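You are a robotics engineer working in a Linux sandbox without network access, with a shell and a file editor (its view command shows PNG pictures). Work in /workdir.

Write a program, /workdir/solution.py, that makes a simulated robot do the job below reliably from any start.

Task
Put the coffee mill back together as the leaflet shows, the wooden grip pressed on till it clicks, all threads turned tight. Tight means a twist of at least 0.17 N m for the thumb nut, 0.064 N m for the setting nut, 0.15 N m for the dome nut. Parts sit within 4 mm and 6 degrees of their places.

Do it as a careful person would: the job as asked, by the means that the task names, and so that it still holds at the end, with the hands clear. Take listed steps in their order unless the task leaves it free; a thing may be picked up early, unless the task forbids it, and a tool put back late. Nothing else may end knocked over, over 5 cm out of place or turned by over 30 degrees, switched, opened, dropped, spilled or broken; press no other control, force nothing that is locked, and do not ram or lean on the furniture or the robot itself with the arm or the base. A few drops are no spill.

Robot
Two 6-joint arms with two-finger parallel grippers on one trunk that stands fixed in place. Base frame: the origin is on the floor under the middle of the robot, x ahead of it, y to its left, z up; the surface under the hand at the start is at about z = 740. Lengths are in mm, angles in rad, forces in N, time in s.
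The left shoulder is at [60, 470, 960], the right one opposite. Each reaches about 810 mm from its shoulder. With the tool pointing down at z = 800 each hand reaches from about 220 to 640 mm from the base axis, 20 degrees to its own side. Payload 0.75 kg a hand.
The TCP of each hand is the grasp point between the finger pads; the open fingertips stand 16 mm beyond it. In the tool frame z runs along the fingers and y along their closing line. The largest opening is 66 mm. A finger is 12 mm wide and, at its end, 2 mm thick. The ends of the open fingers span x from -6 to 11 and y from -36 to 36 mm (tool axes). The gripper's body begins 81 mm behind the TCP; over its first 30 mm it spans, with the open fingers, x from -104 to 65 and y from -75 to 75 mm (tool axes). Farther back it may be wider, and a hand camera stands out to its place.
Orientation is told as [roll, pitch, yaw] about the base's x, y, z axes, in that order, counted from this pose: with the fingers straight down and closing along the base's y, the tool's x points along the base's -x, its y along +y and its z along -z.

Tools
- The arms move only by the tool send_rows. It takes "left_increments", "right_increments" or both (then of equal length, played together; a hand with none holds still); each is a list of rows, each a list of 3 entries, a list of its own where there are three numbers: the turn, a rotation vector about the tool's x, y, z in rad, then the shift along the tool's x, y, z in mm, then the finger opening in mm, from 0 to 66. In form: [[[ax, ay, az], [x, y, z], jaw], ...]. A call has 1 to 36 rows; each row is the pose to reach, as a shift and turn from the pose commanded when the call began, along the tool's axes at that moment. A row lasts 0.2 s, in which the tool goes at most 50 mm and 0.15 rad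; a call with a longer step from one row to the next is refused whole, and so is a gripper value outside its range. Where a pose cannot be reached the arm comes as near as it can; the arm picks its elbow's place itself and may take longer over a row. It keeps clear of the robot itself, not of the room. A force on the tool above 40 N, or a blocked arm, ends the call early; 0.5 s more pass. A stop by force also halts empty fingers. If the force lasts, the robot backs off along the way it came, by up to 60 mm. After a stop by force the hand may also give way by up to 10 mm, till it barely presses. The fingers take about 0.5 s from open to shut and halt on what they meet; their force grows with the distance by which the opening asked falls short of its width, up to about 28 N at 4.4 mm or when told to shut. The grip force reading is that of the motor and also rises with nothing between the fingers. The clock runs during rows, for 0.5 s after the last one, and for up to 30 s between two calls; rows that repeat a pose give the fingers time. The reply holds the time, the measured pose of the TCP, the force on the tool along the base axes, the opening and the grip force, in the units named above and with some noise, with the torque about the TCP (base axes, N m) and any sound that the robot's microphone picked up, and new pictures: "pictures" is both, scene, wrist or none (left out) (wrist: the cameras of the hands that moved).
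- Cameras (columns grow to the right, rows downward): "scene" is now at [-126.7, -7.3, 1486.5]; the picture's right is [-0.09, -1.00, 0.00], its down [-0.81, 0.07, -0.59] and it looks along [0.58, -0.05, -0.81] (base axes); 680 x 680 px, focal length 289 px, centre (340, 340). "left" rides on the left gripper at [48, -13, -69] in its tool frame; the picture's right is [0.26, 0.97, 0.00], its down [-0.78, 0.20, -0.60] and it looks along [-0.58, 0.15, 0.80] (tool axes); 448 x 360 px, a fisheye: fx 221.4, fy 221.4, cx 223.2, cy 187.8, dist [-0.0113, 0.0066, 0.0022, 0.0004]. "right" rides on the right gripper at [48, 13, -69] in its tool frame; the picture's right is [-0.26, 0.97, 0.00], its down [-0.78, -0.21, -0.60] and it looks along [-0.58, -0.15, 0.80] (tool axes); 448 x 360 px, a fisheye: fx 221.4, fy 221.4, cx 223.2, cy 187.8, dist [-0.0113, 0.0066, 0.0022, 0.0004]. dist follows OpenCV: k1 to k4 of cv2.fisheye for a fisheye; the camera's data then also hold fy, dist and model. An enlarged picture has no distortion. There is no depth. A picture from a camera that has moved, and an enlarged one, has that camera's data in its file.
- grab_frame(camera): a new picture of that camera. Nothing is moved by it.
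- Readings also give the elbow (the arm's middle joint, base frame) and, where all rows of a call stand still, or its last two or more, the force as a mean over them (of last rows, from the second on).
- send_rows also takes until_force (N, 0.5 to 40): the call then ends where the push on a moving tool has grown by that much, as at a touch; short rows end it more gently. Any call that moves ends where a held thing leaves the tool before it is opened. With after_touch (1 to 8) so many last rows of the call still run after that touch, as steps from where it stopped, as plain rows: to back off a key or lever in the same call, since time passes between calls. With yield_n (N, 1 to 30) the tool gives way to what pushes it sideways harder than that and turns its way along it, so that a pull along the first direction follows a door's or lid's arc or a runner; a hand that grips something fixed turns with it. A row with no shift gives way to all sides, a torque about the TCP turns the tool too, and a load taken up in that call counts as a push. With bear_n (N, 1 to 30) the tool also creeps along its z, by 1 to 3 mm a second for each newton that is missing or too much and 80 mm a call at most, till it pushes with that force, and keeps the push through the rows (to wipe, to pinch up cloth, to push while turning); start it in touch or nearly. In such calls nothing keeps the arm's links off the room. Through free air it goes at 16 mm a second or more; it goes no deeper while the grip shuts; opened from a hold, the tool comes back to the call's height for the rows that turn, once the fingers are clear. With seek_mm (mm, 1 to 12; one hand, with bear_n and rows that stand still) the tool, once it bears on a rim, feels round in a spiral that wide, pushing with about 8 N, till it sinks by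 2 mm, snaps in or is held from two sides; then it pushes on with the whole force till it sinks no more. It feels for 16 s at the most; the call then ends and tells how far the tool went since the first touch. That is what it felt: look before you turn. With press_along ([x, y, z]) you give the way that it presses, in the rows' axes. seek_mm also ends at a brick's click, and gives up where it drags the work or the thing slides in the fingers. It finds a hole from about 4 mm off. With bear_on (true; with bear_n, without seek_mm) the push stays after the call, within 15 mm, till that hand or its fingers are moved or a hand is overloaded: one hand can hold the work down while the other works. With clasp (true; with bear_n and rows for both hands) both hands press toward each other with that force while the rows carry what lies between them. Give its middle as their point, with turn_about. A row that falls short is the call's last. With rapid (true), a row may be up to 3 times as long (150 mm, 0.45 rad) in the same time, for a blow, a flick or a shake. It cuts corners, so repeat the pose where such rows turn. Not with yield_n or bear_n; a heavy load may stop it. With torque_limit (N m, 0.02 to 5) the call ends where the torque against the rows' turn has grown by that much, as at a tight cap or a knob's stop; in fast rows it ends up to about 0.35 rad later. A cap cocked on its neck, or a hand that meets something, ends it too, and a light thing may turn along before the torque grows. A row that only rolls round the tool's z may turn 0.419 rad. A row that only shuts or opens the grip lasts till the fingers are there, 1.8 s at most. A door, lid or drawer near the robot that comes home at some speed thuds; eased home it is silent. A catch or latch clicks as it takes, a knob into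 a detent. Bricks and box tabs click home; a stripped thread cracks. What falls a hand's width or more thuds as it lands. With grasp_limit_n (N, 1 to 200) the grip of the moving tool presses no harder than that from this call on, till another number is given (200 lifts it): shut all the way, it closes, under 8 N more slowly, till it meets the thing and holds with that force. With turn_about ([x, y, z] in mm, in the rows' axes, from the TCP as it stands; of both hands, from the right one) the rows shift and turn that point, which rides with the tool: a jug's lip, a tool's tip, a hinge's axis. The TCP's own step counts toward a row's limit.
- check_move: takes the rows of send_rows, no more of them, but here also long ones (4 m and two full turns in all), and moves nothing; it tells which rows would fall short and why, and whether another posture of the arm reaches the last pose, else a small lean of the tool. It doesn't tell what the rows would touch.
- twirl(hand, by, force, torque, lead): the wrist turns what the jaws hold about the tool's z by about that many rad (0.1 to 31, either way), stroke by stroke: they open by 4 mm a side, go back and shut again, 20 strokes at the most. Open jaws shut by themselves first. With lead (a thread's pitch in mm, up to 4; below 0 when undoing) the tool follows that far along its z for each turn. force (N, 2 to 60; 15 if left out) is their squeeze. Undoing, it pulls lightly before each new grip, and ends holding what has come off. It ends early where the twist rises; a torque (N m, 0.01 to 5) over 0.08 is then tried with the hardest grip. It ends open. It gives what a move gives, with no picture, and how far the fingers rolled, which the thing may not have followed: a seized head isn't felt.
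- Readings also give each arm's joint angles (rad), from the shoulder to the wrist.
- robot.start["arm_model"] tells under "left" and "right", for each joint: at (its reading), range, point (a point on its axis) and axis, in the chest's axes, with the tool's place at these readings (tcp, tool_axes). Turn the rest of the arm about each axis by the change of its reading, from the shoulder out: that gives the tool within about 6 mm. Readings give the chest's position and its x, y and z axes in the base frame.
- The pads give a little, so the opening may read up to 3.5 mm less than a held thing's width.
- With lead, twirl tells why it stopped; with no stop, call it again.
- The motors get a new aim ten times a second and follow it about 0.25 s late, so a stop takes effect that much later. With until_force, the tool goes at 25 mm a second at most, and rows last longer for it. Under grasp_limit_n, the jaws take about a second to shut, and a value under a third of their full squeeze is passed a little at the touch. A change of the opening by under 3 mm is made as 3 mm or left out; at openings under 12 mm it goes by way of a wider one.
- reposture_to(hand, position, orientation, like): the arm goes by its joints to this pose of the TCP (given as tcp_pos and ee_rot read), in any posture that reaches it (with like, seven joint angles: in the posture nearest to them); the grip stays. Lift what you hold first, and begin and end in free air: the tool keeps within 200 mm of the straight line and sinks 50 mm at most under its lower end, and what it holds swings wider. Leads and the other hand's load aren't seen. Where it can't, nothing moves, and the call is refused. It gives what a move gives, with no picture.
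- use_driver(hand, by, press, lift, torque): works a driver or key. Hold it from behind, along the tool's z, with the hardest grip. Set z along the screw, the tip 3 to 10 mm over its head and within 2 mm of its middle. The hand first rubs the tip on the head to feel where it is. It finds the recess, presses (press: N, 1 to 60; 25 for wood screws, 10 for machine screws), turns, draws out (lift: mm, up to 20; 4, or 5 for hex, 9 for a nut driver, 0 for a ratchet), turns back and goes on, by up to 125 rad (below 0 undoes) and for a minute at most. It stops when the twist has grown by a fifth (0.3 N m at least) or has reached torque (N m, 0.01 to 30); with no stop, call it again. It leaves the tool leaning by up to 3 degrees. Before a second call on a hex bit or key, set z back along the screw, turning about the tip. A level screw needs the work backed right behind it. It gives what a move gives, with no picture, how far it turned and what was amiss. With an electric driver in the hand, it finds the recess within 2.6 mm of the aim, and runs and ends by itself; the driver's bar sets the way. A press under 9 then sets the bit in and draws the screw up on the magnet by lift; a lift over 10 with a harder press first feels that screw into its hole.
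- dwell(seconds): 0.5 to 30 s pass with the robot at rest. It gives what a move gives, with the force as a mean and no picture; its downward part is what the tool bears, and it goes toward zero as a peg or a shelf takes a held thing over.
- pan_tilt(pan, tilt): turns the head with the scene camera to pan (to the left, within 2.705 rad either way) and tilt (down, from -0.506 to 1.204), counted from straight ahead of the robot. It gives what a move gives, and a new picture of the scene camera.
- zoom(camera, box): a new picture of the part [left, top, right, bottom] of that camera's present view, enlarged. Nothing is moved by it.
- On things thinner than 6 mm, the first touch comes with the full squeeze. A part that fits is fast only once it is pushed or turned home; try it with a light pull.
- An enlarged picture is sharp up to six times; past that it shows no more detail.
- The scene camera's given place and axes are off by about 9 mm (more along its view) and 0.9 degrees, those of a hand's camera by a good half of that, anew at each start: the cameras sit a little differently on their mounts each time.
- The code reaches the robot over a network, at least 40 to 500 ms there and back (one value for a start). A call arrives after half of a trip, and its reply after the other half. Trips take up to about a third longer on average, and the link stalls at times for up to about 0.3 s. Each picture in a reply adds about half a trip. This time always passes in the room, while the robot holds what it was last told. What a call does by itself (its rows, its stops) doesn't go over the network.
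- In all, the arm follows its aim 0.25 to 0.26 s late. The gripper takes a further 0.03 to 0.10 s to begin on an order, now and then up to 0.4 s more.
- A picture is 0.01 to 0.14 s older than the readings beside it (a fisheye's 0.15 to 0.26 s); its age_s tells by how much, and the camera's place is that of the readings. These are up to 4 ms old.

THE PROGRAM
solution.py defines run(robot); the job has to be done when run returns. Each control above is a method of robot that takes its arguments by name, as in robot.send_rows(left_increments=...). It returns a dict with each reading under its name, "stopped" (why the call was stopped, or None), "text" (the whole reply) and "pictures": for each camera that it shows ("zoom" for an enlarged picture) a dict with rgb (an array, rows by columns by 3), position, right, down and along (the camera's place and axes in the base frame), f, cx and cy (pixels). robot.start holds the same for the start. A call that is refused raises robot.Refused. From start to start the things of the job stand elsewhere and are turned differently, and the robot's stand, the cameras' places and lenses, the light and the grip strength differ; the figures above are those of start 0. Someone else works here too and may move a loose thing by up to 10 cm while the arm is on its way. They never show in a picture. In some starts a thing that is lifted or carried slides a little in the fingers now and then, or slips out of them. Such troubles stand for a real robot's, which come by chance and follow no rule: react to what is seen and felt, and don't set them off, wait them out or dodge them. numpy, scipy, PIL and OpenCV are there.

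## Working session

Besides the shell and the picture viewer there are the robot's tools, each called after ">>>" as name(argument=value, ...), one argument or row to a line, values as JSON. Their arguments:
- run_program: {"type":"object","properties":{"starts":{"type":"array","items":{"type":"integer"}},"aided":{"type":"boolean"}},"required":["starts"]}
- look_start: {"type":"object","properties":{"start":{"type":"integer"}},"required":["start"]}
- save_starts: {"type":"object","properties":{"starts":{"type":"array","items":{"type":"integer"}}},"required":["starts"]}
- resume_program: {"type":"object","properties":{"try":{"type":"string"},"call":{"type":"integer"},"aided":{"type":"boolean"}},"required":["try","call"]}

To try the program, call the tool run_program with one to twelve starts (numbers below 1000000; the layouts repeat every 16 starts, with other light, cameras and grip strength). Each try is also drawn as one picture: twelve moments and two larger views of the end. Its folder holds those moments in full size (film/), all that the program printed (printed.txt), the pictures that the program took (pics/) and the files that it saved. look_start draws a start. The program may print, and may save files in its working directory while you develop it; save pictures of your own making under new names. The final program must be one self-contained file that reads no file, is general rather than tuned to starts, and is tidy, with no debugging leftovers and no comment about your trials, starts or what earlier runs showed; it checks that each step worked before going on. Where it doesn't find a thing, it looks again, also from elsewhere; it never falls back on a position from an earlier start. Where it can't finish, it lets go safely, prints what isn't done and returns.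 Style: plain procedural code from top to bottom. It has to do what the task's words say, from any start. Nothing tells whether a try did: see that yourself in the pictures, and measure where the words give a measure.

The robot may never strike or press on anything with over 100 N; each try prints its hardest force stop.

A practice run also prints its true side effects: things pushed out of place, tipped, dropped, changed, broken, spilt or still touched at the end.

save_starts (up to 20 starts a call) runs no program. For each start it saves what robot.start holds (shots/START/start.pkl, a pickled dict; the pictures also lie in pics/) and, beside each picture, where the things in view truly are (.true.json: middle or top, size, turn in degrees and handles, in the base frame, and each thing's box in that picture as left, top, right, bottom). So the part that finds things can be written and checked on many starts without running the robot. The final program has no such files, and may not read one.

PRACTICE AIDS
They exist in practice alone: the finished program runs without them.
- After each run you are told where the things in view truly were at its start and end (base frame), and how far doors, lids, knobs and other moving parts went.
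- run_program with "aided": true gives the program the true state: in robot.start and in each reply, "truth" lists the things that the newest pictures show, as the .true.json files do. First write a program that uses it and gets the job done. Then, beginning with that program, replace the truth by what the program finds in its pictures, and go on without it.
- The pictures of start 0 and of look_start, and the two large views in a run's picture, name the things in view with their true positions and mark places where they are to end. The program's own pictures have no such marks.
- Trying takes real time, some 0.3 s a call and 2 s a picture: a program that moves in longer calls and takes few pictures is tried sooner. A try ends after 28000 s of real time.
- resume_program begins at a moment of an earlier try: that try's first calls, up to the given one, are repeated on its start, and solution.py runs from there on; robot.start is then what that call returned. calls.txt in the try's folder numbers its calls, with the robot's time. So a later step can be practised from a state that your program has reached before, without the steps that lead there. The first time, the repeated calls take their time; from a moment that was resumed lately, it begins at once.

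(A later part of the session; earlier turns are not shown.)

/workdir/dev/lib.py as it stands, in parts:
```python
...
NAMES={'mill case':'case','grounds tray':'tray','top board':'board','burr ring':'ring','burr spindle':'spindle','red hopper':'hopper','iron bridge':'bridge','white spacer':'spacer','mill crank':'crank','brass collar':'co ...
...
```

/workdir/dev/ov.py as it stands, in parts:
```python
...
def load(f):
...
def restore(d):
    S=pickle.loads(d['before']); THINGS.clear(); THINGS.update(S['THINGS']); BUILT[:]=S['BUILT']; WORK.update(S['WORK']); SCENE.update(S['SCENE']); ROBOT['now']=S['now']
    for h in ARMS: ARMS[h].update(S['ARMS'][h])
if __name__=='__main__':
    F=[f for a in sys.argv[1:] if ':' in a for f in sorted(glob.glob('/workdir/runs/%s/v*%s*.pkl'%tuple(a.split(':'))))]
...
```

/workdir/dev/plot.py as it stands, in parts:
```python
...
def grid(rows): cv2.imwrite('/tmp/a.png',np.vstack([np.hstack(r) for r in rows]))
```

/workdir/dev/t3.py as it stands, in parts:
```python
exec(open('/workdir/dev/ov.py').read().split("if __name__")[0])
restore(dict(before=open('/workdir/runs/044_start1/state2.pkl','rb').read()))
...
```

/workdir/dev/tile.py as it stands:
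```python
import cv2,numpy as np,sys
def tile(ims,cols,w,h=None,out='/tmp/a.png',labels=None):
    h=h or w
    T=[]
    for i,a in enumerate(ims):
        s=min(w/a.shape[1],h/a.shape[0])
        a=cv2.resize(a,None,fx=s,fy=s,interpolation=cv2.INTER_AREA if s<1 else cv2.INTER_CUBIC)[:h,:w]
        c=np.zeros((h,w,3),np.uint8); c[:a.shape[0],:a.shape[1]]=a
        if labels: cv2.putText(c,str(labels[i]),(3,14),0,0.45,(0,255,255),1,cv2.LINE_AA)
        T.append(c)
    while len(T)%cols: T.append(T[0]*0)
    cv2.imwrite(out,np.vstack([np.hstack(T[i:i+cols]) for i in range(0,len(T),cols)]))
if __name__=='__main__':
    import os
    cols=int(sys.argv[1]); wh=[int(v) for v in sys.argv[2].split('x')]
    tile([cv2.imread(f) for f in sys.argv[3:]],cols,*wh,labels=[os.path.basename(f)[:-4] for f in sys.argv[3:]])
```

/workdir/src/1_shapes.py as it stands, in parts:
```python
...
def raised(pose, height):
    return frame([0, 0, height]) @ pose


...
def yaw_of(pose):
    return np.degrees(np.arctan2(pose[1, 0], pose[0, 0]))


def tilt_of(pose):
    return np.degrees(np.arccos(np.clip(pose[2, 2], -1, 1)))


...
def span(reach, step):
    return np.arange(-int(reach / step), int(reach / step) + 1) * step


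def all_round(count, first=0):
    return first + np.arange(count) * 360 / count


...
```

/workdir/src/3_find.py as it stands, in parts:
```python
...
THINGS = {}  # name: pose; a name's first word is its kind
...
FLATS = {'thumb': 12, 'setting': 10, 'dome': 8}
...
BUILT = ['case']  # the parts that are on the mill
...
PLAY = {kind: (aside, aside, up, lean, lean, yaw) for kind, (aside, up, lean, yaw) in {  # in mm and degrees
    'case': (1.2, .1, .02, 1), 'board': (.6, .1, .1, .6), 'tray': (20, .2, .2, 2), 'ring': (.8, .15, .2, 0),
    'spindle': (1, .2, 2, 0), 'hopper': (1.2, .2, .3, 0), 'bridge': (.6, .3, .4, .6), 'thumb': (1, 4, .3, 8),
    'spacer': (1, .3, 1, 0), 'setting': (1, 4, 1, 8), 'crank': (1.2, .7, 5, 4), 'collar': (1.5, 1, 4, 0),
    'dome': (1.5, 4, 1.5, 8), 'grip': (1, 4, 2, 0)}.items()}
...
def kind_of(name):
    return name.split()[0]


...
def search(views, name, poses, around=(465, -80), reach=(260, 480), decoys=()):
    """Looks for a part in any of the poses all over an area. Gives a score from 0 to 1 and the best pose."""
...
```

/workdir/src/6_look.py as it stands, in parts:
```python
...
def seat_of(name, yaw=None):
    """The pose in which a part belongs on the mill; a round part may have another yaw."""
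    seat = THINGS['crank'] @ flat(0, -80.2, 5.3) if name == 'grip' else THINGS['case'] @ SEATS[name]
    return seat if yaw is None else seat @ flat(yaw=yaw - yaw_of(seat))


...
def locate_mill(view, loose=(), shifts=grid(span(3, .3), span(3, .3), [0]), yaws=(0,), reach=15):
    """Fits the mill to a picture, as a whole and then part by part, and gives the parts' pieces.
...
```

View /tmp/a.png

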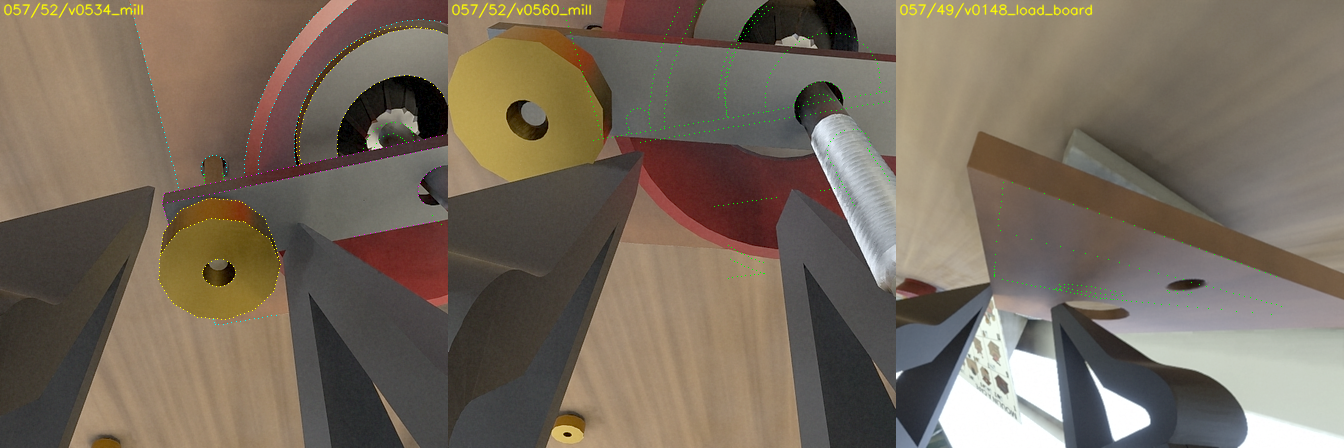

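```bash
cd /workdir && python3 - <<'E'
import re,glob,numpy as np
np.set_printoptions(precision=1,suppress=True,linewidth=200)
for f in sorted(glob.glob('runs/057*/log.txt')):
    step=None; Z={}
    for l in open(f):
        m=re.search(r'step (\d+)',l)
        if m and '====' in l: step=int(m[1])
        m=re.search(r'grip_nut h=(\S+) miss \[(.*?)\] w (\S+)',l)
        if m: Z.setdefault(step,[]).append(np.r_[np.array(m[2].split(),float),float(m[3])])
    A=np.array(sum([Z.get(s,[]) for s in (10,12,13)],[]))
    if len(A): print(f[9:16],len(A),'z pct',np.percentile(A[:,2],[0,10,50,90,100]),'xy max',np.abs(A[:,:2]).max(0),'tilt',np.abs(A[:,3:5]).max(0),'n13',len(Z.get(13,[])), 'w>23.1', (A[:,6]>23.1).sum())
E
python3 dev/tight2.py '057*'; for r in runs/057*; do echo $r $(grep ==== $r/log.txt | awk '{gsub(/\[/,"",$1); printf "%s:%s ", $5,$1}'); done | cut -c10-
```

```text
start22 34 z pct [-2.8 -2.1 -1.3 -0.5  0.1] xy max [0.9 1.6] tilt [1.9 0.9] n13 18 w>23.1 2
start43 39 z pct [-3.  -1.9 -0.4  0.6  1.3] xy max [1.5 1.6] tilt [2.6 2. ] n13 23 w>23.1 6
start49 26 z pct [-3.  -2.2 -0.8  1.1  1.6] xy max [1.9 1.9] tilt [1.4 1.8] n13 9 w>23.1 7
start50 48 z pct [-2.4 -1.5 -0.8  0.7  1.1] xy max [1.2 1.6] tilt [2.5 1.8] n13 32 w>23.1 20
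start51 28 z pct [-4.2 -2.2 -1.2 -0.2  0.8] xy max [1.7 2.1] tilt [2.  1.4] n13 12 w>23.1 9
start52 45 z pct [-5.8 -3.1 -0.6  0.6  2.5] xy max [1. 2.] tilt [1.2 2.1] n13 31 w>23.1 2
start53 33 z pct [-1.3 -0.9  0.3  1.2  1.6] xy max [0.9 1.8] tilt [1.6 1.7] n13 17 w>23.1 7
start56 31 z pct [-2.3 -1.1  0.   1.2  1.9] xy max [1.5 1.4] tilt [2.  1.3] n13 15 w>23.1 9
start58 26 z pct [-2.1 -1.3 -0.1  1.1  2. ] xy max [0.9 1.8] tilt [2.3 2.4] n13 10 w>23.1 0
start62 33 z pct [-2.9 -2.  -0.7 -0.1  0. ] xy max [0.7 1.6] tilt [1.2 1.7] n13 17 w>23.1 20
start7/ 35 z pct [-3.7 -2.3 -0.9  0.   0.8] xy max [1.2 1.7] tilt [1.8 1.3] n13 19 w>23.1 1
22 -134   31   31   31 |  -41   93   93   93 |  -88   -6   -6   -6 |  123  291  291
43  -57   98  nan  nan |  138  147  nan  nan |  nan  nan  nan  nan |  nan  nan  nan
49   47   47   47   47 |  -43   27   27   26 |  -61  -10  -10   -9 |  101   98  nan
50   17   33   33   32 |   78  119  119  119 |  -74   -7   -8   -8 |  172   42   43
51  -30   29   28   29 | -130   17   16   17 |  -77   -5   -5   -5 |  144   32   32
52   20 -111 -154 -160 |  173  172  170  170 |  -47   -8   -8   -9 |  135  356  357
53   18   47   46   46 |  -39   39   38   37 |  197   -6   -6   -6 |  147  123  123
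56   22   49   49   49 |  -49   51   51   51 |  -86   -8   -8   -8 |  125   80   79
58  -33   45   45   43 |  -33   65   65   64 |  -76    0    0    0 |  323  130  130
60  nan  nan  nan  nan |  nan  nan  nan  nan |  nan  nan  nan  nan |  nan  nan  nan
62  -16   13   13   12 |  -71  110  110  110 |  -43   -7   -8   -7 |  110   70   69
7 -116   61   61   60 |  -42   98   98   97 |  -51   -9   -9   -9 |  115  131  131
start22 0:0 1:56 2:84 3:154 4:195 5:214 6:261 7:312 8:349 9:410 10:447 11:634 12:692 13:860 14:1404 15:1462 16:1515 17:1684 18:1735 19:1784 20:1829 21:1865 22:1962 23:2109 24:2151 25:2163
start43 0:0 1:55 2:119 3:188 4:219 5:238 6:279 7:324 8:356 9:415 10:452 11:566 12:599 12:666 13:822 13:1030 14:1418 15:1735 15:1775 15:1811 15:1857 15:1893 15:1931
start49 0:0 1:60 2:126 3:232 4:265 5:284 6:326 7:373 8:409 9:479 10:518 11:698 12:738 13:917 14:1113 15:1172 16:1226 17:1393 18:1431 19:1479 20:1521 21:1562 22:1661 23:1976
start50 0:0 1:55 2:139 3:204 4:231 5:250 6:288 7:333 8:365 9:436 9:469 10:506 11:626 12:663 12:732 13:856 14:1564 15:1623 16:1675 17:1786 18:1824 19:1878 20:1920 21:1963 21:2045 22:2098 23:2307 23:2373 24:2448 25:2457
start51 0:0 1:55 2:88 3:162 4:228 5:247 6:287 7:334 8:372 9:430 10:467 11:598 12:637 13:784 14:1223 15:1282 16:1332 17:1507 18:1546 19:1598 20:1634 21:1670 22:1774 23:1993 24:2052 25:2063
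start52 0:0 1:55 2:91 3:159 3:193 4:222 5:241 6:284 7:327 8:361 9:429 10:469 10:568 11:628 12:668 13:796 13:1398 14:1598 15:1659 16:1714 17:1864 18:1986 19:2036 20:2081 21:2116 22:2203 23:2429 24:2474 25:2484
start53 0:0 1:61 2:121 3:192 4:223 5:243 6:285 7:330 8:365 9:440 10:476 11:588 12:623 13:735 14:1106 15:1172 16:1219 17:1354 18:1408 19:1459 20:1505 21:1535 22:1630 23:1862 24:1906 25:1915
start56 0:0 1:55 2:86 3:155 4:217 5:236 6:276 7:325 8:357 9:432 10:469 11:588 12:627 13:747 14:1103 15:1161 16:1211 17:1337 18:1375 19:1445 20:1488 21:1527 22:1615 23:1843 24:1890 25:1899
start58 0:0 1:57 2:115 3:188 3:225 4:309 5:328 6:371 7:420 8:457 9:555 10:594 11:728 12:762 13:900 14:1199 15:1261 16:1311 17:1448 18:1519 19:1593 20:1636 21:1673 22:1780 22:1992 23:2146 24:2196 25:2203
start60 0:0 1:55 2:120 3:192 4:230 5:249 6:304 7:350 8:413 8:615 8:876 8:1050 8:1304 8:1570
start62 0:0 1:55 2:88 3:159 4:191 5:210 6:254 7:298 8:333 9:412 10:463 11:601 12:639 13:788 14:1228 15:1290 16:1342 17:1490 18:1526 19:1576 20:1620 21:1657 22:1749 23:2062 24:2107 25:2116
start7 0:0 1:55 2:113 3:207 4:232 5:251 6:293 7:340 8:561 9:638 10:677 11:841 12:878 13:1029 14:1542 15:1611 16:1663 17:1826 18:1870 19:1921 20:1964 21:1997 22:2096 23:2368 23:2726 24:2794 25:2801
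```

```bash
cd /workdir && cat dev/rd.py; for s in 22 49 51; do echo == $s; python3 dev/rd.py 057_start$s 10 0 | cut -c1-220; done; sed -n '/step 10/,/step 11/p' runs/057_start22/log.txt | grep -E "thumb \[|turn|grip_nut" | cut -c1-120
```

```text
import sys,re,glob,pickle,numpy as np
# true angle at each grip of a run-down: rd.py RUNGLOB step nutindex
for R in sorted(glob.glob('/workdir/runs/'+sys.argv[1])):
    C=pickle.load(open(R+'/calls.pkl','rb')); s=open(R+'/log.txt').read(); parts=re.split(r'=+ step (\d+)',s); out=[]; k=int(sys.argv[3])
    def rel(T):
        c=[t for t in T if t['name']=='mill case']
        if not c: return None
        c=c[0]; a=np.radians(c['yaw']+90); p=np.array(c['centre'][:2])+(k*2-1)*50*np.array([-np.sin(a),np.cos(a)])
        t=[t for t in T if t['name']=='thumb nut' and np.linalg.norm(p-t['centre'][:2])<8]
        return (c['yaw']-t[0]['yaw'],t[0]['centre'][2]) if t else None
    A=[(n,rel(r['truth'])) for n,c,r in C if r.get('truth') and rel(r['truth'])]; last=None; tot=0
    for kk,txt in zip(parts[1::2],parts[2::2]):
        if kk not in sys.argv[2].split(','): continue
        for l in txt.split('\n'):
            m=re.search(r'\[(\d+) .*grip_nut h=(\S+) .* w (\S+)',l)
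            if m:
                a,z=[x for n,x in A if n<=int(m[1])][-1]
                if last is not None: tot+=(a-last+30)%360-30
                last=a; out.append(f'[{tot-2160:.0f} h{float(m[2]):.1f} w{m[3][1:]}]')
            m=re.search(r'turn (\w+) q6 (\S+)',l)
            if m and kk!='13': out.append(m[2]+('S' if m[1]=='True' else ''))
            if 'MISHAP' in l: out.append('!'+l.split('MISHAP')[1][:25]+'!')
    print(R.split('start')[1],' '.join(out))
== 22
22 [-2160 h6.4 w2.9] 2.59 [-1875 h5.5 w2.9] 2.59 [-1605 h4.7 w2.6] 2.58 [-1336 h4.3 w2.6] 2.59 [-1065 h3.4 w3.3] 2.59 [-795 h3.0 w2.9] 2.60 [-525 h1.9 w2.9] 2.59 [-254 h1.3 w2.9] -0.01
== 49
49 [-2160 h5.9 w2.4] 2.59 [-1878 h5.2 w2.3] 2.59 [-1605 h4.6 w2.3] 2.59 [-1335 h4.1 w2.3] 2.59 [-1065 h3.2 w2.3] 2.59 [-793 h2.5 w2.3] 2.59 [-525 h1.7 w3.5] 2.59 [-254 h0.8 w2.6] 2.59 [14 h0.3 w3.6] -1.40
== 51
51 [-2160 h6.1 w2.0] 2.58 [-1874 h5.4 w2.4] 2.59 [-1603 h4.4 w2.4] 2.59 [-1331 h3.5 w2.0] 2.59 [-1062 h3.0 w2.4] 2.60 [-790 h2.2 w2.0] 2.59 [-519 h1.5 w2.0] 2.59 [-248 h0.7 w2.0] 1.70
[449 694s]    . thumb [309.5  25.1 878. ] y-24 ERR[ 2.5 -2.9  1.5] dy0.5 t0.4/0
[469 715s]    . thumb [312.6  24.9 877.9] y-24 ERR[ 5.6 -3.1  1.4] dy0.3 t0.1/0
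[471 717s]    . thumb [309.3  26.2 878.1] y-23 ERR[ 2.3 -1.8  1.5] dy1.3 t0.4/0
[475 721s]    . thumb [311.2  24.9 877.9] y-23 ERR[ 4.2 -3.1  1.3] dy0.7 t0.4/0
[489 736s] grip_nut h=6.42 miss [ 0.4 -0.4 -0.  -0.8 -0.5  0.2] w 22.9
[491 744s] turn False q6 2.59 [ 3.9  0.7 -1.6] Mz 0.1 Fz 4.0 w 22.2
[495 750s]    . thumb [311.6  25.1 877.2] y50 ERR[ 3.6 -2.9  0.7] dy-0.9 t0.3/0
[510 766s] grip_nut h=5.54 miss [-0.2 -0.4 -1.6 -0.6 -0.2 -0.1] w 22.9
[512 773s] turn False q6 2.59 [ 4.1  1.3 -1.5] Mz 0.05 Fz 7.4 w 22.2
[516 779s]    . thumb [311.3  25.5 876.2] y140 ERR[ 3.3 -3.4  0.6] dy-1.0 t0.3/0
[532 797s] grip_nut h=4.72 miss [-0.3  0.4 -2.   0.4  0.2 -0.1] w 22.6
[534 802s] turn False q6 2.58 [ 3.   0.9 -1.6] Mz 0.05 Fz 3.3 w 22.2
[538 809s]    . thumb [311.1  26.5 875.8] y-129 ERR[ 4.1 -2.5  1.2] dy-1.0 t0.4/0
[556 828s] grip_nut h=4.30 miss [-0.3 -0.9 -2.8 -0.5 -0.2 -0.1] w 22.6
[558 835s] turn False q6 2.59 [ 4.4  2.1 -1.5] Mz 0.1 Fz 3.2 w 22.2
[562 842s]    . thumb [310.9  27.6 874.8] y-39 ERR[ 3.  -2.4  1.3] dy0.3 t0.6/0
[577 858s] grip_nut h=3.38 miss [ 0.2 -0.2 -0.6 -0.4 -0.2  0.4] w 23.3
[579 865s] turn False q6 2.59 [ 3.3  0.8 -2. ] Mz 0.08 Fz 4.1 w 22.2
[583 871s]    . thumb [310.4  28.1 874.4] y49 ERR[ 3.4 -2.9  0.9] dy-1.8 t0.6/0
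[599 888s] grip_nut h=2.98 miss [ 0.1  0.2 -0.5 -0.3 -0.2 -0.2] w 22.9
[601 894s] turn False q6 2.60 [ 4.8  0.9 -1.2] Mz 0.05 Fz 4.4 w 22.2
[605 900s]    . thumb [311.   28.4 873.2] y140 ERR[ 4.1 -3.5  0.6] dy-0.5 t0.6/0
[620 917s] grip_nut h=1.91 miss [ 0.1 -0.3 -0.5 -0.6 -0.5  0. ] w 22.9
[622 924s] turn False q6 2.59 [ 3.7  1.  -1.6] Mz 0.08 Fz 4.6 w 22.2
[626 929s]    . thumb [311.2  28.7 872.7] y-130 ERR[ 3.2 -3.2  1.2] dy-0.7 t0.5/0
[629 933s] grip_nut h=1.32 miss [ 0.1 -0.  -1.3 -1.2  0.1  0.6] w 22.9
[631 937s] turn False q6 -0.01 [ 0.   4.4 -1.5] Mz 0.06 Fz 6.6 w 22.2
```

```bash
cd /workdir && cat dev/tt.py | head -30; python3 dev/tt.py '057_start5[168]' 13 | cut -c1-700
```

```text
import sys,re,glob
# compact trace of a tightening step: tt.py RUNGLOB step
for R in sorted(glob.glob('/workdir/runs/'+sys.argv[1])):
    s=open(R+'/log.txt').read(); parts=re.split(r'=+ step (\d+)',s); out=[]
    for k,txt in zip(parts[1::2],parts[2::2]):
        if k!=sys.argv[2]: continue
        for l in txt.split('\n'):
            if 'centre' in l: continue
            m=re.search(r'grip_nut .* w (\S+)',l)
            if m: out.append(f'|w{m[1][1:]}')
            m=re.search(r'turn (\w+) .*Mz (\S+) Fz (\S+) w (\S+)',l)
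            if m: out.append(f'{float(m[2])*100:.0f}'); w=m[4]
            m=re.search(r'twist (\S+)',l)
            if m: out.append(f'({float(m[1])*100:.0f})')
            if 'MISHAP' in l: out.append('!'+l.split('MISHAP')[1][:25]+'!')
            if 'glide True -1 ' in l: out.append('\n    >')
    print(R.split('start')[1],' '.join(out))
51 
    > |w3.6 |w2.4 7 10 10 9 9 |w2.4 8 11 16 18 18 27 27 30 (21) |w2.4 30 (12) 40 (18) 40 (19) 45 (18) 51 (26) 45 (25) 46 (23) |w2.4 42 (22) 38 (19) 42 (24) |w2.4 38 (19) 50 (22) 17 12 23 21 19 47 (30) 
    > |w2.4 29 25 16 26 30 (17) 31 (14) 37 (17) 39 (16) 36 (19) 43 (18) 40 (18) 38 (19) |w2.4 38 (19) 49 (21) 51 (23) 52 (26) 46 (22) 42 (22) |w2.4 49 (21) 42 (23) 41 (24) |w2.4 44 (18) 44 (24) 18 |w2.4 45 (21) 47 (22) 44 (25) 
    > |w2.4 43 (32)
56 
    > |w3.7 |w3.7 |w2.3 5 9 7 11 8 |w2.1 15 19 24 28 35 (17) 38 (19) 43 (21) 48 (22) 46 (20) 50 (24) 55 (26) 47 (23) |w2.1 48 (23) 47 (25) |w2.1 51 (24) 56 (26) |w2.3 56 (28) 
    > |w3.7 |w3.7 |w2.1 34 (17) 34 (15) 44 (19) 47 (23) 48 (21) 52 (22) 57 (22) 50 (23) |w2.1 42 (20) 52 (23) 52 (23) |w2.1 49 (23) 53 (23) 53 (28) 
    > |w2.3 58 (27) 52 (27) 49 (28) |w2.1 46 (26) 46 (27) 45 (26) |w2.3 57 (27)
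58 
    > |w2.1 11 12 8 9 13 |w2.1 17 27 26 29 33 (16) 40 (21) 51 (24) 52 (24) 59 (27) 61 (26) |w2.4 47 (22) 55 (25) 50 (26) |w2.4 58 (27) 47 (26) 45 (24) |w2.4 56 (28) 
    > |w2.4 14 14 21 23 27 27 28 30 (13) 34 (15) 43 (19) |w2.1 39 (18) 47 (21) 50 (22) 49 (21) 52 (21) 59 (31) 58 (28) |w2.4 45 (18) 47 (19) 55 (25) 62 (26) 52 (23) 45 (24) |w2.4 50 (22) 52 (28) 
    > |w2.1 53 (33)
```

```bash
cd /workdir && grep -E "^\[(2[12][0-9][0-9]|2311) .*(mill|case \[)" runs/057_start50/log.txt | tail -12 | cut -c1-200; python3 dev/ov.py 057_start50:2311 057_start50:2366 057_start7:2372
```

```text
[2174 2658s] mill [ 0.1  1.4 -1.7  0.2 -0.2  0.2] cas 0.55/6 boa 0.44/290 tra 0.00/0 rin 0.86/72 spi 0.00/0 hop 0.95/226 bri 0.57/88 thu 0.13/57 thu 0.93/79 spa 0.00/0 set 0.88/69 cra 0.86/196 col 0.6
[2174 2658s]    . case [242.7  43.5 740.3] y89 ERR[-0.2  7.6  0.4] dy4.2 t0.7/0
[2182 2680s] mill [ 0.9 -2.4  1.8 -0.8  0.1  0. ] cas 0.00/0 boa 0.13/115 tra 0.00/0 rin 0.87/106 spi 0.00/0 hop 0.94/278 bri 0.24/133 thu 0.12/43 thu 0.88/98 spa 0.00/0 set 0.89/74 cra 0.89/161 col 0
[2182 2680s]    . case [243.6  41.1 742.1] y89 ERR[0.9 6.1 2.1] dy4.2 t0.2/0
[2203 2697s] mill [-0.7  0.5 -0.3  0.1 -0.1 -0.1] cas 0.17/1 boa 0.10/55 tra 0.00/0 rin 0.84/104 spi 0.00/0 hop 0.94/186 bri 0.32/82 thu 0.00/0 thu 0.90/100 spa 0.00/0 set 0.84/74 cra 0.91/154 col 0.0
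[2203 2697s]    . case [242.9  41.6 741.8] y89 ERR[0.1 6.5 1.9] dy4.0 t0.2/0
[2225 2720s] mill [ 0.8 -1.8  0.1 -0.3 -0.2  2.9] cas 0.17/1 boa 0.21/73 tra 0.00/0 rin 0.85/101 spi 0.00/0 hop 0.94/202 bri 0.31/89 thu 0.00/0 thu 0.89/108 spa 0.00/0 set 0.86/74 cra 0.32/135 col 0.0
[2225 2720s]    . case [243.7  39.8 741.9] y92 ERR[0.6 5.  1.9] dy7.0 t0.2/0
[2267 2767s] mill [ 0.5  2.7 -0.3  0.7 -0.4 -1.1] cas 0.17/1 boa 0.15/67 tra 0.00/0 rin 0.89/96 spi 0.00/0 hop 0.92/213 bri 0.37/103 thu 0.00/0 thu 0.90/100 spa 0.00/0 set 0.80/83 cra 0.65/147 col 0.0
[2267 2767s]    . case [244.1  42.4 741.6] y91 ERR[0.6 5.8 1.6] dy5.9 t0.7/0
[2311 2831s] mill [-4.1 -1.7  4.8 -0.4  0.2 -5.4] cas 0.60/10 boa 0.44/354 tra 0.00/0 rin 0.72/78 spi 0.40/5 hop 0.42/228 bri 0.68/87 thu 0.86/58 thu 0.89/79 spa 0.29/2 set 0.86/69 cra 0.71/170 col 0.
[2311 2831s]    . case [240.   40.7 746.3] y85 ERR[-4.4  3.7  6.4] dy0.4 t0.3/0
(680, 680, 3) 3
```

View /tmp/a.png

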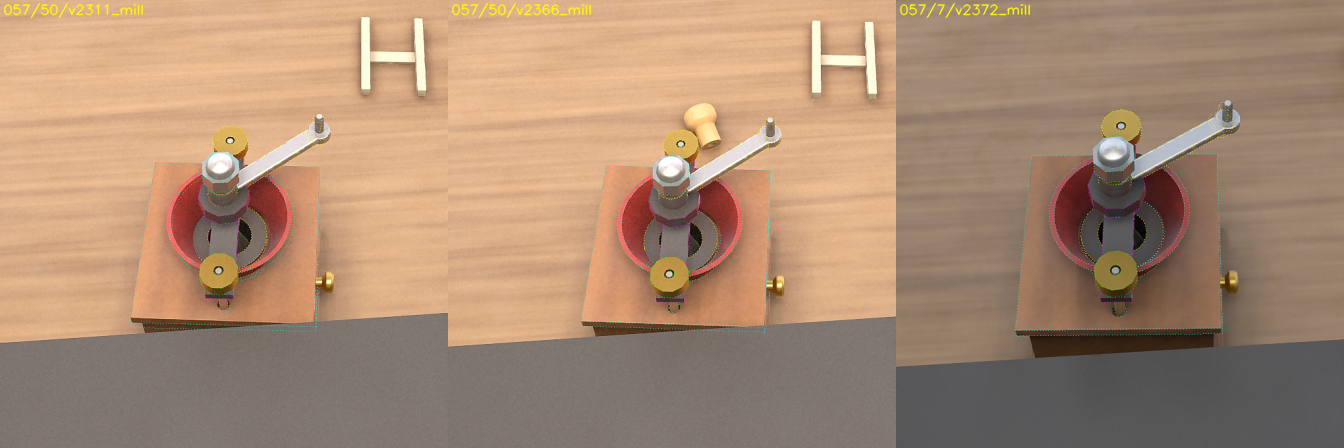

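```bash
cd /workdir && cat > dev/t_survey.py <<'E'
exec(open('/workdir/dev/ov.py').read().split("if __name__")[0])
from multiprocessing import Pool
cv2.setNumThreads(1)
def truth_of(d,kind): return [t for t in d['truth'] if NAMES.get(t['name'])==kind]
def one(f):
    v,P,d=load(f)
    if v['size'][0]!=680: return
    restore(d)
    if 'dome' not in BUILT or not truth_of(d,'crank'): return
    out=[]
    for lean,reset,n in ((5,0,1),(1.2,0,1),(1.2,1,1),(1.2,1,2)):
        restore(d); PLAY['crank']=(1.2,1.2,.7,lean,lean,4)
        if reset:
            for name in BUILT[3:]:
                if name not in('grip',): THINGS[name]=raised(seat_of(name,yaw_of(THINGS[name])),(inv(seat_of(name))@THINGS[name])[2,3]*(kind_of(name) in FLATS))
            THINGS['board']=seat_of('board',yaw_of(THINGS['case'])+180*round((yaw_of(THINGS['board'])-yaw_of(THINGS['case']))/180))
        try:
            for _ in range(n): p=locate_mill(v,['crank'],grid([0],[0],span(4,2)),all_round(120),45)
        except Mishap: out.append('FAIL'); continue
        t=truth_of(d,'crank')[0]; c=truth_of(d,'case')[0]
        out.append(f"z{THINGS['case'][2,3]-740:4.1f} dy{(yaw_of(THINGS['case'])-c['yaw']-90+180)%360-180:5.1f} hop{p['hopper']['score']:.2f} cr{p['crank']['score']:.2f} dy{(yaw_of(THINGS['crank'])-t['yaw']-90+180)%360-180:5.1f} t{tilt_of(THINGS['crank']):.1f}/{t['tilt']}")
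    return f.split('start')[1][:8]+' '+' | '.join(out)
F=[f for f in sorted(glob.glob('/workdir/runs/057*/v*_mill.pkl')) if pickle.load(open(f,'rb'))['size'][0]==680]
with Pool(6) as p:
    for r in p.map(one,F):
        if r: print(r)
E
nproc; OMP_NUM_THREADS=1 OPENBLAS_NUM_THREADS=1 python3 dev/t_survey.py
```

```text
2
22/v1965 z 0.1 dy  0.0 hop0.95 cr0.86 dy  0.2 t1.2/0 | z 0.1 dy  0.0 hop0.95 cr0.87 dy  0.2 t1.0/0 | z 1.7 dy -0.2 hop0.95 cr0.86 dy  0.5 t1.0/0 | z 1.3 dy -0.3 hop0.95 cr0.87 dy  0.4 t1.0/0
22/v2113 z 0.1 dy  0.3 hop0.95 cr0.65 dy  3.0 t5.2/0 | z 0.1 dy  0.3 hop0.95 cr0.88 dy  0.3 t0.9/0 | z 1.6 dy -0.0 hop0.96 cr0.85 dy  0.4 t0.7/0 | z 1.5 dy -0.0 hop0.96 cr0.87 dy  0.4 t0.7/0
49/v1664 z-0.2 dy -0.3 hop0.94 cr0.86 dy  0.1 t1.7/2 | z-0.2 dy -0.3 hop0.94 cr0.85 dy  0.3 t1.3/2 | z 1.0 dy -0.5 hop0.94 cr0.86 dy  0.3 t1.3/2 | z 0.9 dy -0.4 hop0.94 cr0.86 dy  0.2 t1.4/2
49/v1697 z 3.6 dy -0.3 hop0.95 cr0.87 dy -0.9 t2.5/2 | z 3.6 dy -0.3 hop0.95 cr0.88 dy -0.9 t2.1/2 | z 2.8 dy -0.5 hop0.96 cr0.87 dy -0.9 t1.9/2 | z 2.0 dy -0.5 hop0.95 cr0.86 dy -0.8 t1.8/2
49/v1730 z 1.8 dy -0.8 hop0.95 cr0.82 dy -0.9 t1.2/1 | z 1.8 dy -0.8 hop0.95 cr0.83 dy -0.9 t0.7/1 | z 1.8 dy -0.4 hop0.94 cr0.80 dy -0.8 t0.8/1 | z 1.3 dy -0.4 hop0.95 cr0.81 dy -0.9 t0.8/1
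49/v1760 z 1.6 dy -0.5 hop0.96 cr0.69 dy -0.8 t1.1/0 | z 1.6 dy -0.5 hop0.96 cr0.71 dy -0.9 t0.8/0 | z 1.6 dy -0.9 hop0.95 cr0.70 dy -1.0 t0.9/0 | z 1.2 dy -0.9 hop0.96 cr0.69 dy -1.0 t0.8/0
49/v1792 z 2.6 dy -0.4 hop0.96 cr0.81 dy -0.2 t0.7/0 | z 2.6 dy -0.4 hop0.96 cr0.80 dy -0.2 t0.8/0 | z 2.0 dy -0.7 hop0.95 cr0.79 dy -0.3 t0.7/0 | z 1.8 dy -0.7 hop0.95 cr0.78 dy -0.3 t0.6/0
49/v1826 z 0.7 dy -0.5 hop0.95 cr0.85 dy -0.2 t0.3/0 | z 0.9 dy -0.5 hop0.94 cr0.84 dy -0.2 t0.1/0 | z 1.9 dy -0.5 hop0.93 cr0.84 dy -0.0 t0.3/0 | z 1.3 dy -0.5 hop0.93 cr0.84 dy  0.0 t0.5/0
49/v1980 z 1.4 dy -0.4 hop0.96 cr0.85 dy -0.0 t1.0/0 | z 1.4 dy -0.4 hop0.96 cr0.84 dy -0.1 t0.7/0 | z 1.6 dy -0.7 hop0.95 cr0.85 dy -0.5 t0.3/0 | z 1.0 dy -0.7 hop0.95 cr0.85 dy -0.6 t0.4/0
49/v2034 z 1.5 dy -0.6 hop0.95 cr0.76 dy  0.2 t1.7/0 | z 1.5 dy -0.7 hop0.95 cr0.75 dy -0.2 t1.0/0 | z 1.8 dy -0.8 hop0.94 cr0.75 dy -0.4 t0.6/0 | z 1.3 dy -0.8 hop0.95 cr0.73 dy -0.6 t0.3/0
49/v2087 z 1.1 dy -0.6 hop0.94 cr0.77 dy  0.1 t1.6/0 | z 1.1 dy -0.6 hop0.94 cr0.75 dy -0.2 t1.1/0 | z 1.9 dy -0.7 hop0.95 cr0.76 dy -0.5 t0.7/0 | z 1.3 dy -0.7 hop0.95 cr0.73 dy -0.3 t0.9/0
49/v2139 z 0.9 dy -0.7 hop0.95 cr0.76 dy -0.0 t1.4/0 | z 0.9 dy -0.7 hop0.95 cr0.76 dy -0.2 t1.0/0 | z 1.7 dy -0.8 hop0.96 cr0.75 dy -0.3 t0.8/0 | z 1.1 dy -0.8 hop0.95 cr0.75 dy -0.2 t0.9/0
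50/v2045 z 2.4 dy  4.8 hop0.93 cr0.61 dy -1.7 t3.4/5 | z 2.4 dy  4.8 hop0.93 cr0.60 dy -1.2 t1.2/5 | z-0.8 dy -0.3 hop0.93 cr0.72 dy -0.4 t2.3/5 | z-0.5 dy -0.3 hop0.93 cr0.74 dy -0.6 t2.0/5
50/v2101 z 0.4 dy  4.4 hop0.94 cr0.80 dy  0.2 t1.1/1 | z 0.4 dy  4.4 hop0.94 cr0.79 dy  0.2 t0.8/1 | z-2.1 dy  0.0 hop0.94 cr0.81 dy  0.4 t0.9/1 | z-1.2 dy  0.1 hop0.95 cr0.80 dy  0.3 t0.8/1
50/v2142 z 1.0 dy  4.0 hop0.93 cr0.85 dy  0.9 t0.3/0 | z 1.0 dy  4.0 hop0.93 cr0.86 dy  0.9 t0.3/0 | z-1.1 dy  0.3 hop0.94 cr0.86 dy  1.0 t1.0/0 | z-0.5 dy  0.3 hop0.94 cr0.85 dy  1.0 t0.9/0
50/v2174 z 0.4 dy  4.2 hop0.95 cr0.86 dy  0.5 t0.7/0 | z 0.3 dy  4.2 hop0.95 cr0.85 dy  0.5 t0.7/0 | z-1.2 dy  0.2 hop0.95 cr0.87 dy  0.3 t0.5/0 | z-0.6 dy  0.2 hop0.96 cr0.86 dy  0.4 t0.6/0
50/v2311 z 6.3 dy  0.4 hop0.43 cr0.71 dy  4.7 t7.1/0 | z 6.3 dy  0.4 hop0.42 cr0.84 dy  1.8 t1.2/0 | z-1.0 dy  0.2 hop0.96 cr0.86 dy  1.1 t0.9/0 | z-0.5 dy  0.2 hop0.96 cr0.83 dy  1.1 t0.8/0
50/v2366 z 1.0 dy  0.3 hop0.96 cr0.84 dy  0.8 t0.8/0 | z 1.0 dy  0.4 hop0.96 cr0.84 dy  0.8 t0.6/0 | z 0.6 dy  0.2 hop0.96 cr0.84 dy  0.8 t0.6/0 | z 0.5 dy  0.2 hop0.96 cr0.85 dy  0.8 t0.7/0
50/v2375 z 0.9 dy  0.4 hop0.96 cr0.89 dy  1.0 t1.2/0 | z 0.9 dy  0.4 hop0.96 cr0.87 dy  1.0 t0.8/0 | z-0.5 dy  0.2 hop0.95 cr0.85 dy  0.8 t0.9/0 | z-0.2 dy  0.1 hop0.95 cr0.87 dy  0.8 t0.8/0
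51/v1777 z 1.5 dy -1.1 hop0.93 cr0.69 dy -1.2 t0.3/1 | z 1.5 dy -1.1 hop0.93 cr0.69 dy -1.2 t0.2/1 | z-0.8 dy -1.2 hop0.95 cr0.68 dy -1.1 t0.9/1 | z-0.5 dy -1.2 hop0.94 cr0.69 dy -1.1 t0.7/1
51/v1819 z 2.8 dy -0.9 hop0.94 cr0.87 dy -0.9 t1.2/0 | z 2.8 dy -0.9 hop0.94 cr0.85 dy -0.7 t0.7/0 | z 2.0 dy -1.0 hop0.96 cr0.86 dy -0.7 t0.8/0 | z 1.6 dy -1.0 hop0.95 cr0.87 dy -0.6 t0.9/0
51/v1850 z 0.9 dy -0.9 hop0.94 cr0.87 dy -0.6 t0.6/0 | z 0.9 dy -0.9 hop0.94 cr0.87 dy -0.6 t0.6/0 | z-0.7 dy -1.0 hop0.95 cr0.86 dy -0.7 t0.6/0 | z-0.3 dy -1.0 hop0.94 cr0.86 dy -0.7 t0.6/0
51/v1997 z 1.6 dy -1.0 hop0.95 cr0.62 dy  5.8 t12.6/0 | z 1.6 dy -1.0 hop0.95 cr0.81 dy -0.7 t0.8/0 | z 1.5 dy -1.2 hop0.45 cr0.85 dy -0.9 t0.6/0 | z 1.3 dy -1.3 hop0.45 cr0.85 dy -0.9 t0.6/0
52/v2206 z 0.7 dy  0.2 hop0.92 cr0.87 dy  0.4 t0.5/1 | z 0.7 dy  0.2 hop0.92 cr0.87 dy  0.4 t0.5/1 | z 0.8 dy -0.0 hop0.92 cr0.86 dy  0.4 t0.4/1 | z 0.9 dy -0.0 hop0.92 cr0.86 dy  0.3 t0.4/1
52/v2251 z 0.9 dy -0.0 hop0.91 cr0.86 dy  0.3 t0.7/0 | z 0.9 dy -0.0 hop0.91 cr0.87 dy  0.3 t0.6/0 | z 4.5 dy -0.0 hop0.90 cr0.86 dy -0.1 t1.0/0 | z 3.6 dy -0.0 hop0.91 cr0.85 dy -0.0 t0.9/0
52/v2281 z 1.5 dy  0.1 hop0.92 cr0.88 dy  0.9 t0.8/0 | z 1.5 dy  0.1 hop0.92 cr0.88 dy  0.9 t0.7/0 | z 5.0 dy -0.0 hop0.90 cr0.86 dy  1.3 t0.6/0 | z 3.8 dy  0.0 hop0.91 cr0.86 dy  1.1 t0.5/0
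52/v2433 z 1.2 dy  0.2 hop0.92 cr0.88 dy  0.5 t0.3/0 | z 1.2 dy  0.2 hop0.92 cr0.88 dy  0.5 t0.3/0 | z 2.5 dy  0.0 hop0.92 cr0.89 dy  0.7 t0.5/0 | z 2.1 dy  0.0 hop0.92 cr0.88 dy  0.6 t0.4/0
53/v1633 z 0.8 dy  0.7 hop0.93 cr0.87 dy  0.2 t2.6/2 | z 0.8 dy  0.7 hop0.93 cr0.83 dy  0.9 t1.0/2 | z-2.2 dy  0.7 hop0.94 cr0.84 dy  0.5 t1.8/2 | z-1.3 dy  0.7 hop0.92 cr0.87 dy  0.7 t1.6/2
53/v1669 z 3.4 dy  0.9 hop0.91 cr0.87 dy -0.4 t1.5/1 | z 3.4 dy  0.9 hop0.92 cr0.88 dy  0.2 t0.6/1 | z-0.0 dy  0.5 hop0.94 cr0.89 dy  0.6 t0.3/1 | z 0.2 dy  0.5 hop0.93 cr0.88 dy  0.6 t0.2/1
53/v1702 z 2.0 dy  1.0 hop0.94 cr0.84 dy  0.0 t0.8/0 | z 2.0 dy  1.0 hop0.94 cr0.84 dy  0.0 t0.8/0 | z-1.4 dy  0.5 hop0.93 cr0.86 dy  0.2 t0.4/0 | z-0.6 dy  0.5 hop0.94 cr0.84 dy  0.1 t0.4/0
53/v1733 z 4.6 dy  1.0 hop0.93 cr0.85 dy  1.0 t0.8/0 | z 4.6 dy  1.0 hop0.93 cr0.86 dy  1.0 t0.7/0 | z 2.3 dy  0.5 hop0.96 cr0.85 dy  0.8 t0.4/0 | z 1.8 dy  0.5 hop0.94 cr0.86 dy  0.7 t0.3/0
53/v1866 z 2.6 dy  0.9 hop0.93 cr0.89 dy  0.2 t0.5/0 | z 2.6 dy  0.9 hop0.93 cr0.90 dy  0.2 t0.5/0 | z 1.9 dy  0.4 hop0.94 cr0.88 dy  0.1 t0.4/0 | z 1.6 dy  0.3 hop0.95 cr0.89 dy  0.1 t0.4/0
56/v1618 z 0.1 dy -0.2 hop0.94 cr0.81 dy  0.3 t1.4/2 | z 0.1 dy -0.2 hop0.95 cr0.82 dy  0.3 t1.3/2 | z 1.4 dy -0.5 hop0.93 cr0.83 dy  0.4 t1.2/2 | z 1.2 dy -0.5 hop0.94 cr0.83 dy  0.4 t1.2/2
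56/v1653 z 0.2 dy -0.1 hop0.95 cr0.85 dy -0.1 t1.0/0 | z 0.2 dy -0.1 hop0.95 cr0.84 dy -0.1 t0.8/0 | z 2.9 dy -0.5 hop0.93 cr0.83 dy -0.1 t0.7/0 | z 2.3 dy -0.5 hop0.94 cr0.83 dy -0.2 t0.8/0
56/v1681 z 1.5 dy -0.1 hop0.95 cr0.58 dy  0.0 t0.8/0 | z 1.5 dy -0.1 hop0.95 cr0.60 dy -0.0 t0.6/0 | z 3.5 dy -0.4 hop0.93 cr0.68 dy  0.1 t1.3/0 | z 2.6 dy -0.4 hop0.95 cr0.66 dy  0.2 t1.0/0
56/v1712 z 1.7 dy -0.2 hop0.94 cr0.85 dy -0.0 t0.9/0 | z 1.7 dy -0.2 hop0.94 cr0.85 dy -0.0 t0.7/0 | z 5.3 dy -0.3 hop0.83 cr0.85 dy  0.4 t1.1/0 | z 4.4 dy -0.3 hop0.88 cr0.85 dy  0.3 t0.9/0
56/v1847 z 1.7 dy -0.0 hop0.94 cr0.87 dy -0.4 t0.8/0 | z 1.7 dy -0.0 hop0.94 cr0.87 dy -0.4 t0.7/0 | z 4.5 dy -0.3 hop0.91 cr0.86 dy -0.1 t0.8/0 | z 3.5 dy -0.4 hop0.94 cr0.88 dy -0.2 t0.7/0
58/v1783 z 1.6 dy -0.7 hop0.95 cr0.89 dy -0.7 t2.1/2 | z 1.6 dy -0.7 hop0.95 cr0.88 dy -0.5 t1.7/2 | z 0.6 dy -1.2 hop0.95 cr0.90 dy -0.5 t1.7/2 | z 0.7 dy -1.1 hop0.94 cr0.90 dy -0.4 t1.7/2
58/v1816 z 1.2 dy -0.7 hop0.96 cr0.88 dy -0.7 t1.4/1 | z 1.1 dy -0.7 hop0.96 cr0.86 dy -0.7 t1.3/1 | z-0.1 dy -1.1 hop0.96 cr0.88 dy -0.6 t1.2/1 | z 0.4 dy -1.1 hop0.96 cr0.88 dy -0.6 t1.2/1
58/v1850 z 0.7 dy -0.8 hop0.95 cr0.63 dy  0.1 t4.7/1 | z 0.7 dy -0.8 hop0.95 cr0.63 dy  0.1 t2.8/1 | z 3.1 dy -0.9 hop0.94 cr0.65 dy -0.1 t1.1/1 | z 2.6 dy -0.9 hop0.94 cr0.67 dy -0.1 t1.2/1
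58/v1884 z 0.1 dy -0.7 hop0.96 cr0.83 dy -0.6 t0.9/1 | z 0.1 dy -0.7 hop0.96 cr0.84 dy -0.6 t0.9/1 | z 0.1 dy -1.2 hop0.95 cr0.84 dy -0.6 t0.7/1 | z 0.3 dy -1.2 hop0.95 cr0.84 dy -0.6 t0.8/1
58/v1920 z 1.7 dy -0.8 hop0.96 cr0.86 dy -0.3 t1.0/1 | z 1.7 dy -0.8 hop0.96 cr0.85 dy -0.3 t0.9/1 | z 1.2 dy -1.2 hop0.95 cr0.86 dy -0.3 t0.8/1 | z 1.0 dy -1.1 hop0.96 cr0.86 dy -0.3 t0.8/1
58/v1953 z 2.2 dy -0.6 hop0.96 cr0.87 dy  0.2 t1.1/0 | z 2.2 dy -0.6 hop0.96 cr0.87 dy  0.2 t1.0/0 | z 0.9 dy -1.1 hop0.97 cr0.89 dy  0.1 t0.8/0 | z 0.9 dy -1.1 hop0.97 cr0.89 dy  0.1 t0.8/0
58/v1992 z 1.4 dy -0.7 hop0.95 cr0.86 dy -0.7 t1.2/0 | z 1.4 dy -0.7 hop0.95 cr0.87 dy -0.7 t1.0/0 | z 2.7 dy -1.0 hop0.94 cr0.85 dy -0.6 t0.8/0 | z 2.2 dy -1.1 hop0.95 cr0.87 dy -0.6 t0.7/0
58/v1993 z 1.3 dy -0.7 hop0.95 cr0.83 dy -0.6 t1.1/0 | z 1.3 dy -0.7 hop0.95 cr0.82 dy -0.7 t0.7/0 | z 0.9 dy -1.2 hop0.96 cr0.81 dy -0.8 t0.6/0 | z 0.8 dy -1.1 hop0.95 cr0.82 dy -0.8 t0.6/0
58/v2150 z 1.0 dy  0.0 hop0.95 cr0.86 dy -0.0 t1.3/0 | z 1.0 dy  0.0 hop0.95 cr0.86 dy -0.0 t1.1/0 | z 2.1 dy -0.1 hop0.94 cr0.87 dy  0.0 t0.9/0 | z 1.7 dy -0.1 hop0.95 cr0.88 dy -0.0 t0.9/0
62/v1752 z 0.7 dy  0.1 hop0.94 cr0.82 dy  0.7 t1.2/2 | z 0.7 dy  0.1 hop0.94 cr0.80 dy  0.8 t0.9/2 | z-1.8 dy -0.2 hop0.93 cr0.79 dy  0.6 t1.4/2 | z-1.1 dy -0.2 hop0.93 cr0.80 dy  0.6 t1.0/2
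62/v1781 z-0.1 dy  0.2 hop0.93 cr0.82 dy  0.5 t1.3/1 | z-0.1 dy  0.2 hop0.93 cr0.84 dy  0.5 t1.2/1 | z-1.6 dy -0.2 hop0.94 cr0.82 dy  0.5 t0.9/1 | z-0.9 dy -0.2 hop0.93 cr0.82 dy  0.5 t1.0/1
62/v1813 z 0.8 dy  0.2 hop0.94 cr0.67 dy  0.5 t2.2/1 | z 0.8 dy  0.2 hop0.93 cr0.67 dy  0.4 t0.9/1 | z-0.7 dy  0.0 hop0.93 cr0.66 dy  0.4 t1.0/1 | z-0.5 dy  0.0 hop0.93 cr0.68 dy  0.4 t1.1/1
62/v1843 z 0.9 dy  0.2 hop0.93 cr0.76 dy  0.8 t1.4/0 | z 0.9 dy  0.2 hop0.93 cr0.77 dy  0.8 t1.0/0 | z-0.3 dy -0.0 hop0.93 cr0.76 dy  0.7 t0.7/0 | z-0.1 dy  0.0 hop0.93 cr0.75 dy  0.7 t0.8/0
62/v1872 z 1.8 dy  0.2 hop0.94 cr0.79 dy  1.0 t1.8/0 | z 1.8 dy  0.2 hop0.94 cr0.79 dy  1.0 t1.2/0 | z 0.2 dy -0.1 hop0.94 cr0.78 dy  0.9 t0.9/0 | z 0.2 dy -0.1 hop0.94 cr0.77 dy  0.9 t1.0/0
62/v1904 z 1.5 dy  0.3 hop0.94 cr0.86 dy  0.7 t1.1/0 | z 1.5 dy  0.3 hop0.94 cr0.86 dy  0.7 t0.8/0 | z-2.0 dy -0.2 hop0.93 cr0.87 dy  0.4 t0.9/0 | z-1.1 dy -0.2 hop0.94 cr0.86 dy  0.4 t0.7/0
62/v2066 z 1.4 dy -0.3 hop0.94 cr0.86 dy  1.0 t1.3/0 | z 1.4 dy -0.3 hop0.94 cr0.84 dy  1.0 t1.1/0 | z 0.6 dy -0.1 hop0.94 cr0.86 dy  0.9 t1.0/0 | z 0.6 dy -0.1 hop0.94 cr0.87 dy  0.9 t1.1/0
7/v2099_ z 1.3 dy  0.0 hop0.93 cr0.87 dy  0.1 t2.2/3 | z 1.3 dy  0.0 hop0.93 cr0.88 dy  0.3 t1.8/3 | z 0.6 dy  0.2 hop0.94 cr0.85 dy  0.4 t1.7/3 | z 0.6 dy  0.2 hop0.94 cr0.85 dy  0.4 t1.7/3
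7/v2129_ z 2.2 dy  0.2 hop0.94 cr0.87 dy  0.3 t1.8/1 | z 2.2 dy  0.2 hop0.94 cr0.87 dy  0.4 t1.6/1 | z 1.6 dy  0.3 hop0.94 cr0.86 dy  0.5 t1.4/1 | z 1.3 dy  0.3 hop0.94 cr0.85 dy  0.6 t1.3/1
7/v2162_ z 1.9 dy  0.2 hop0.94 cr0.83 dy -0.5 t0.8/0 | z 1.9 dy  0.2 hop0.94 cr0.83 dy -0.5 t0.8/0 | z 1.6 dy  0.3 hop0.93 cr0.85 dy -0.4 t0.8/0 | z 1.3 dy  0.3 hop0.94 cr0.84 dy -0.5 t0.8/0
7/v2193_ z 1.2 dy  0.1 hop0.94 cr0.69 dy  0.5 t0.7/0 | z 1.2 dy  0.1 hop0.95 cr0.67 dy  0.5 t0.6/0 | z 2.8 dy  0.3 hop0.95 cr0.67 dy  0.5 t0.7/0 | z 2.3 dy  0.3 hop0.95 cr0.69 dy  0.5 t0.8/0
7/v2225_ z 1.3 dy  0.5 hop0.95 cr0.86 dy -0.2 t0.7/0 | z 1.3 dy  0.5 hop0.95 cr0.86 dy -0.2 t0.6/0 | z 3.1 dy  0.4 hop0.94 cr0.88 dy  0.1 t0.8/0 | z 2.7 dy  0.4 hop0.94 cr0.87 dy  0.1 t0.7/0
7/v2372_ z 2.2 dy  1.0 hop0.95 cr0.68 dy  4.6 t7.5/0 | z 2.2 dy  1.0 hop0.95 cr0.62 dy  1.4 t1.8/0 | z 3.8 dy  0.1 hop0.95 cr0.86 dy  1.0 t1.0/0 | z 3.3 dy  0.1 hop0.96 cr0.87 dy  1.0 t1.0/0
7/v2726_ z 2.8 dy  0.3 hop0.96 cr0.80 dy -1.4 t3.6/7 | z 2.8 dy  0.3 hop0.96 cr0.76 dy -2.3 t1.9/7 | z 1.5 dy  0.3 hop0.95 cr0.76 dy -2.3 t2.0/7 | z 1.1 dy  0.2 hop0.95 cr0.75 dy -2.4 t2.0/7
7/v2727_ z 2.2 dy  0.3 hop0.96 cr0.80 dy -1.2 t4.0/7 | z 2.2 dy  0.3 hop0.96 cr0.76 dy -2.4 t1.8/7 | z 1.3 dy  0.3 hop0.95 cr0.76 dy -2.5 t1.6/7 | z 1.1 dy  0.2 hop0.96 cr0.76 dy -2.4 t1.6/7
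```

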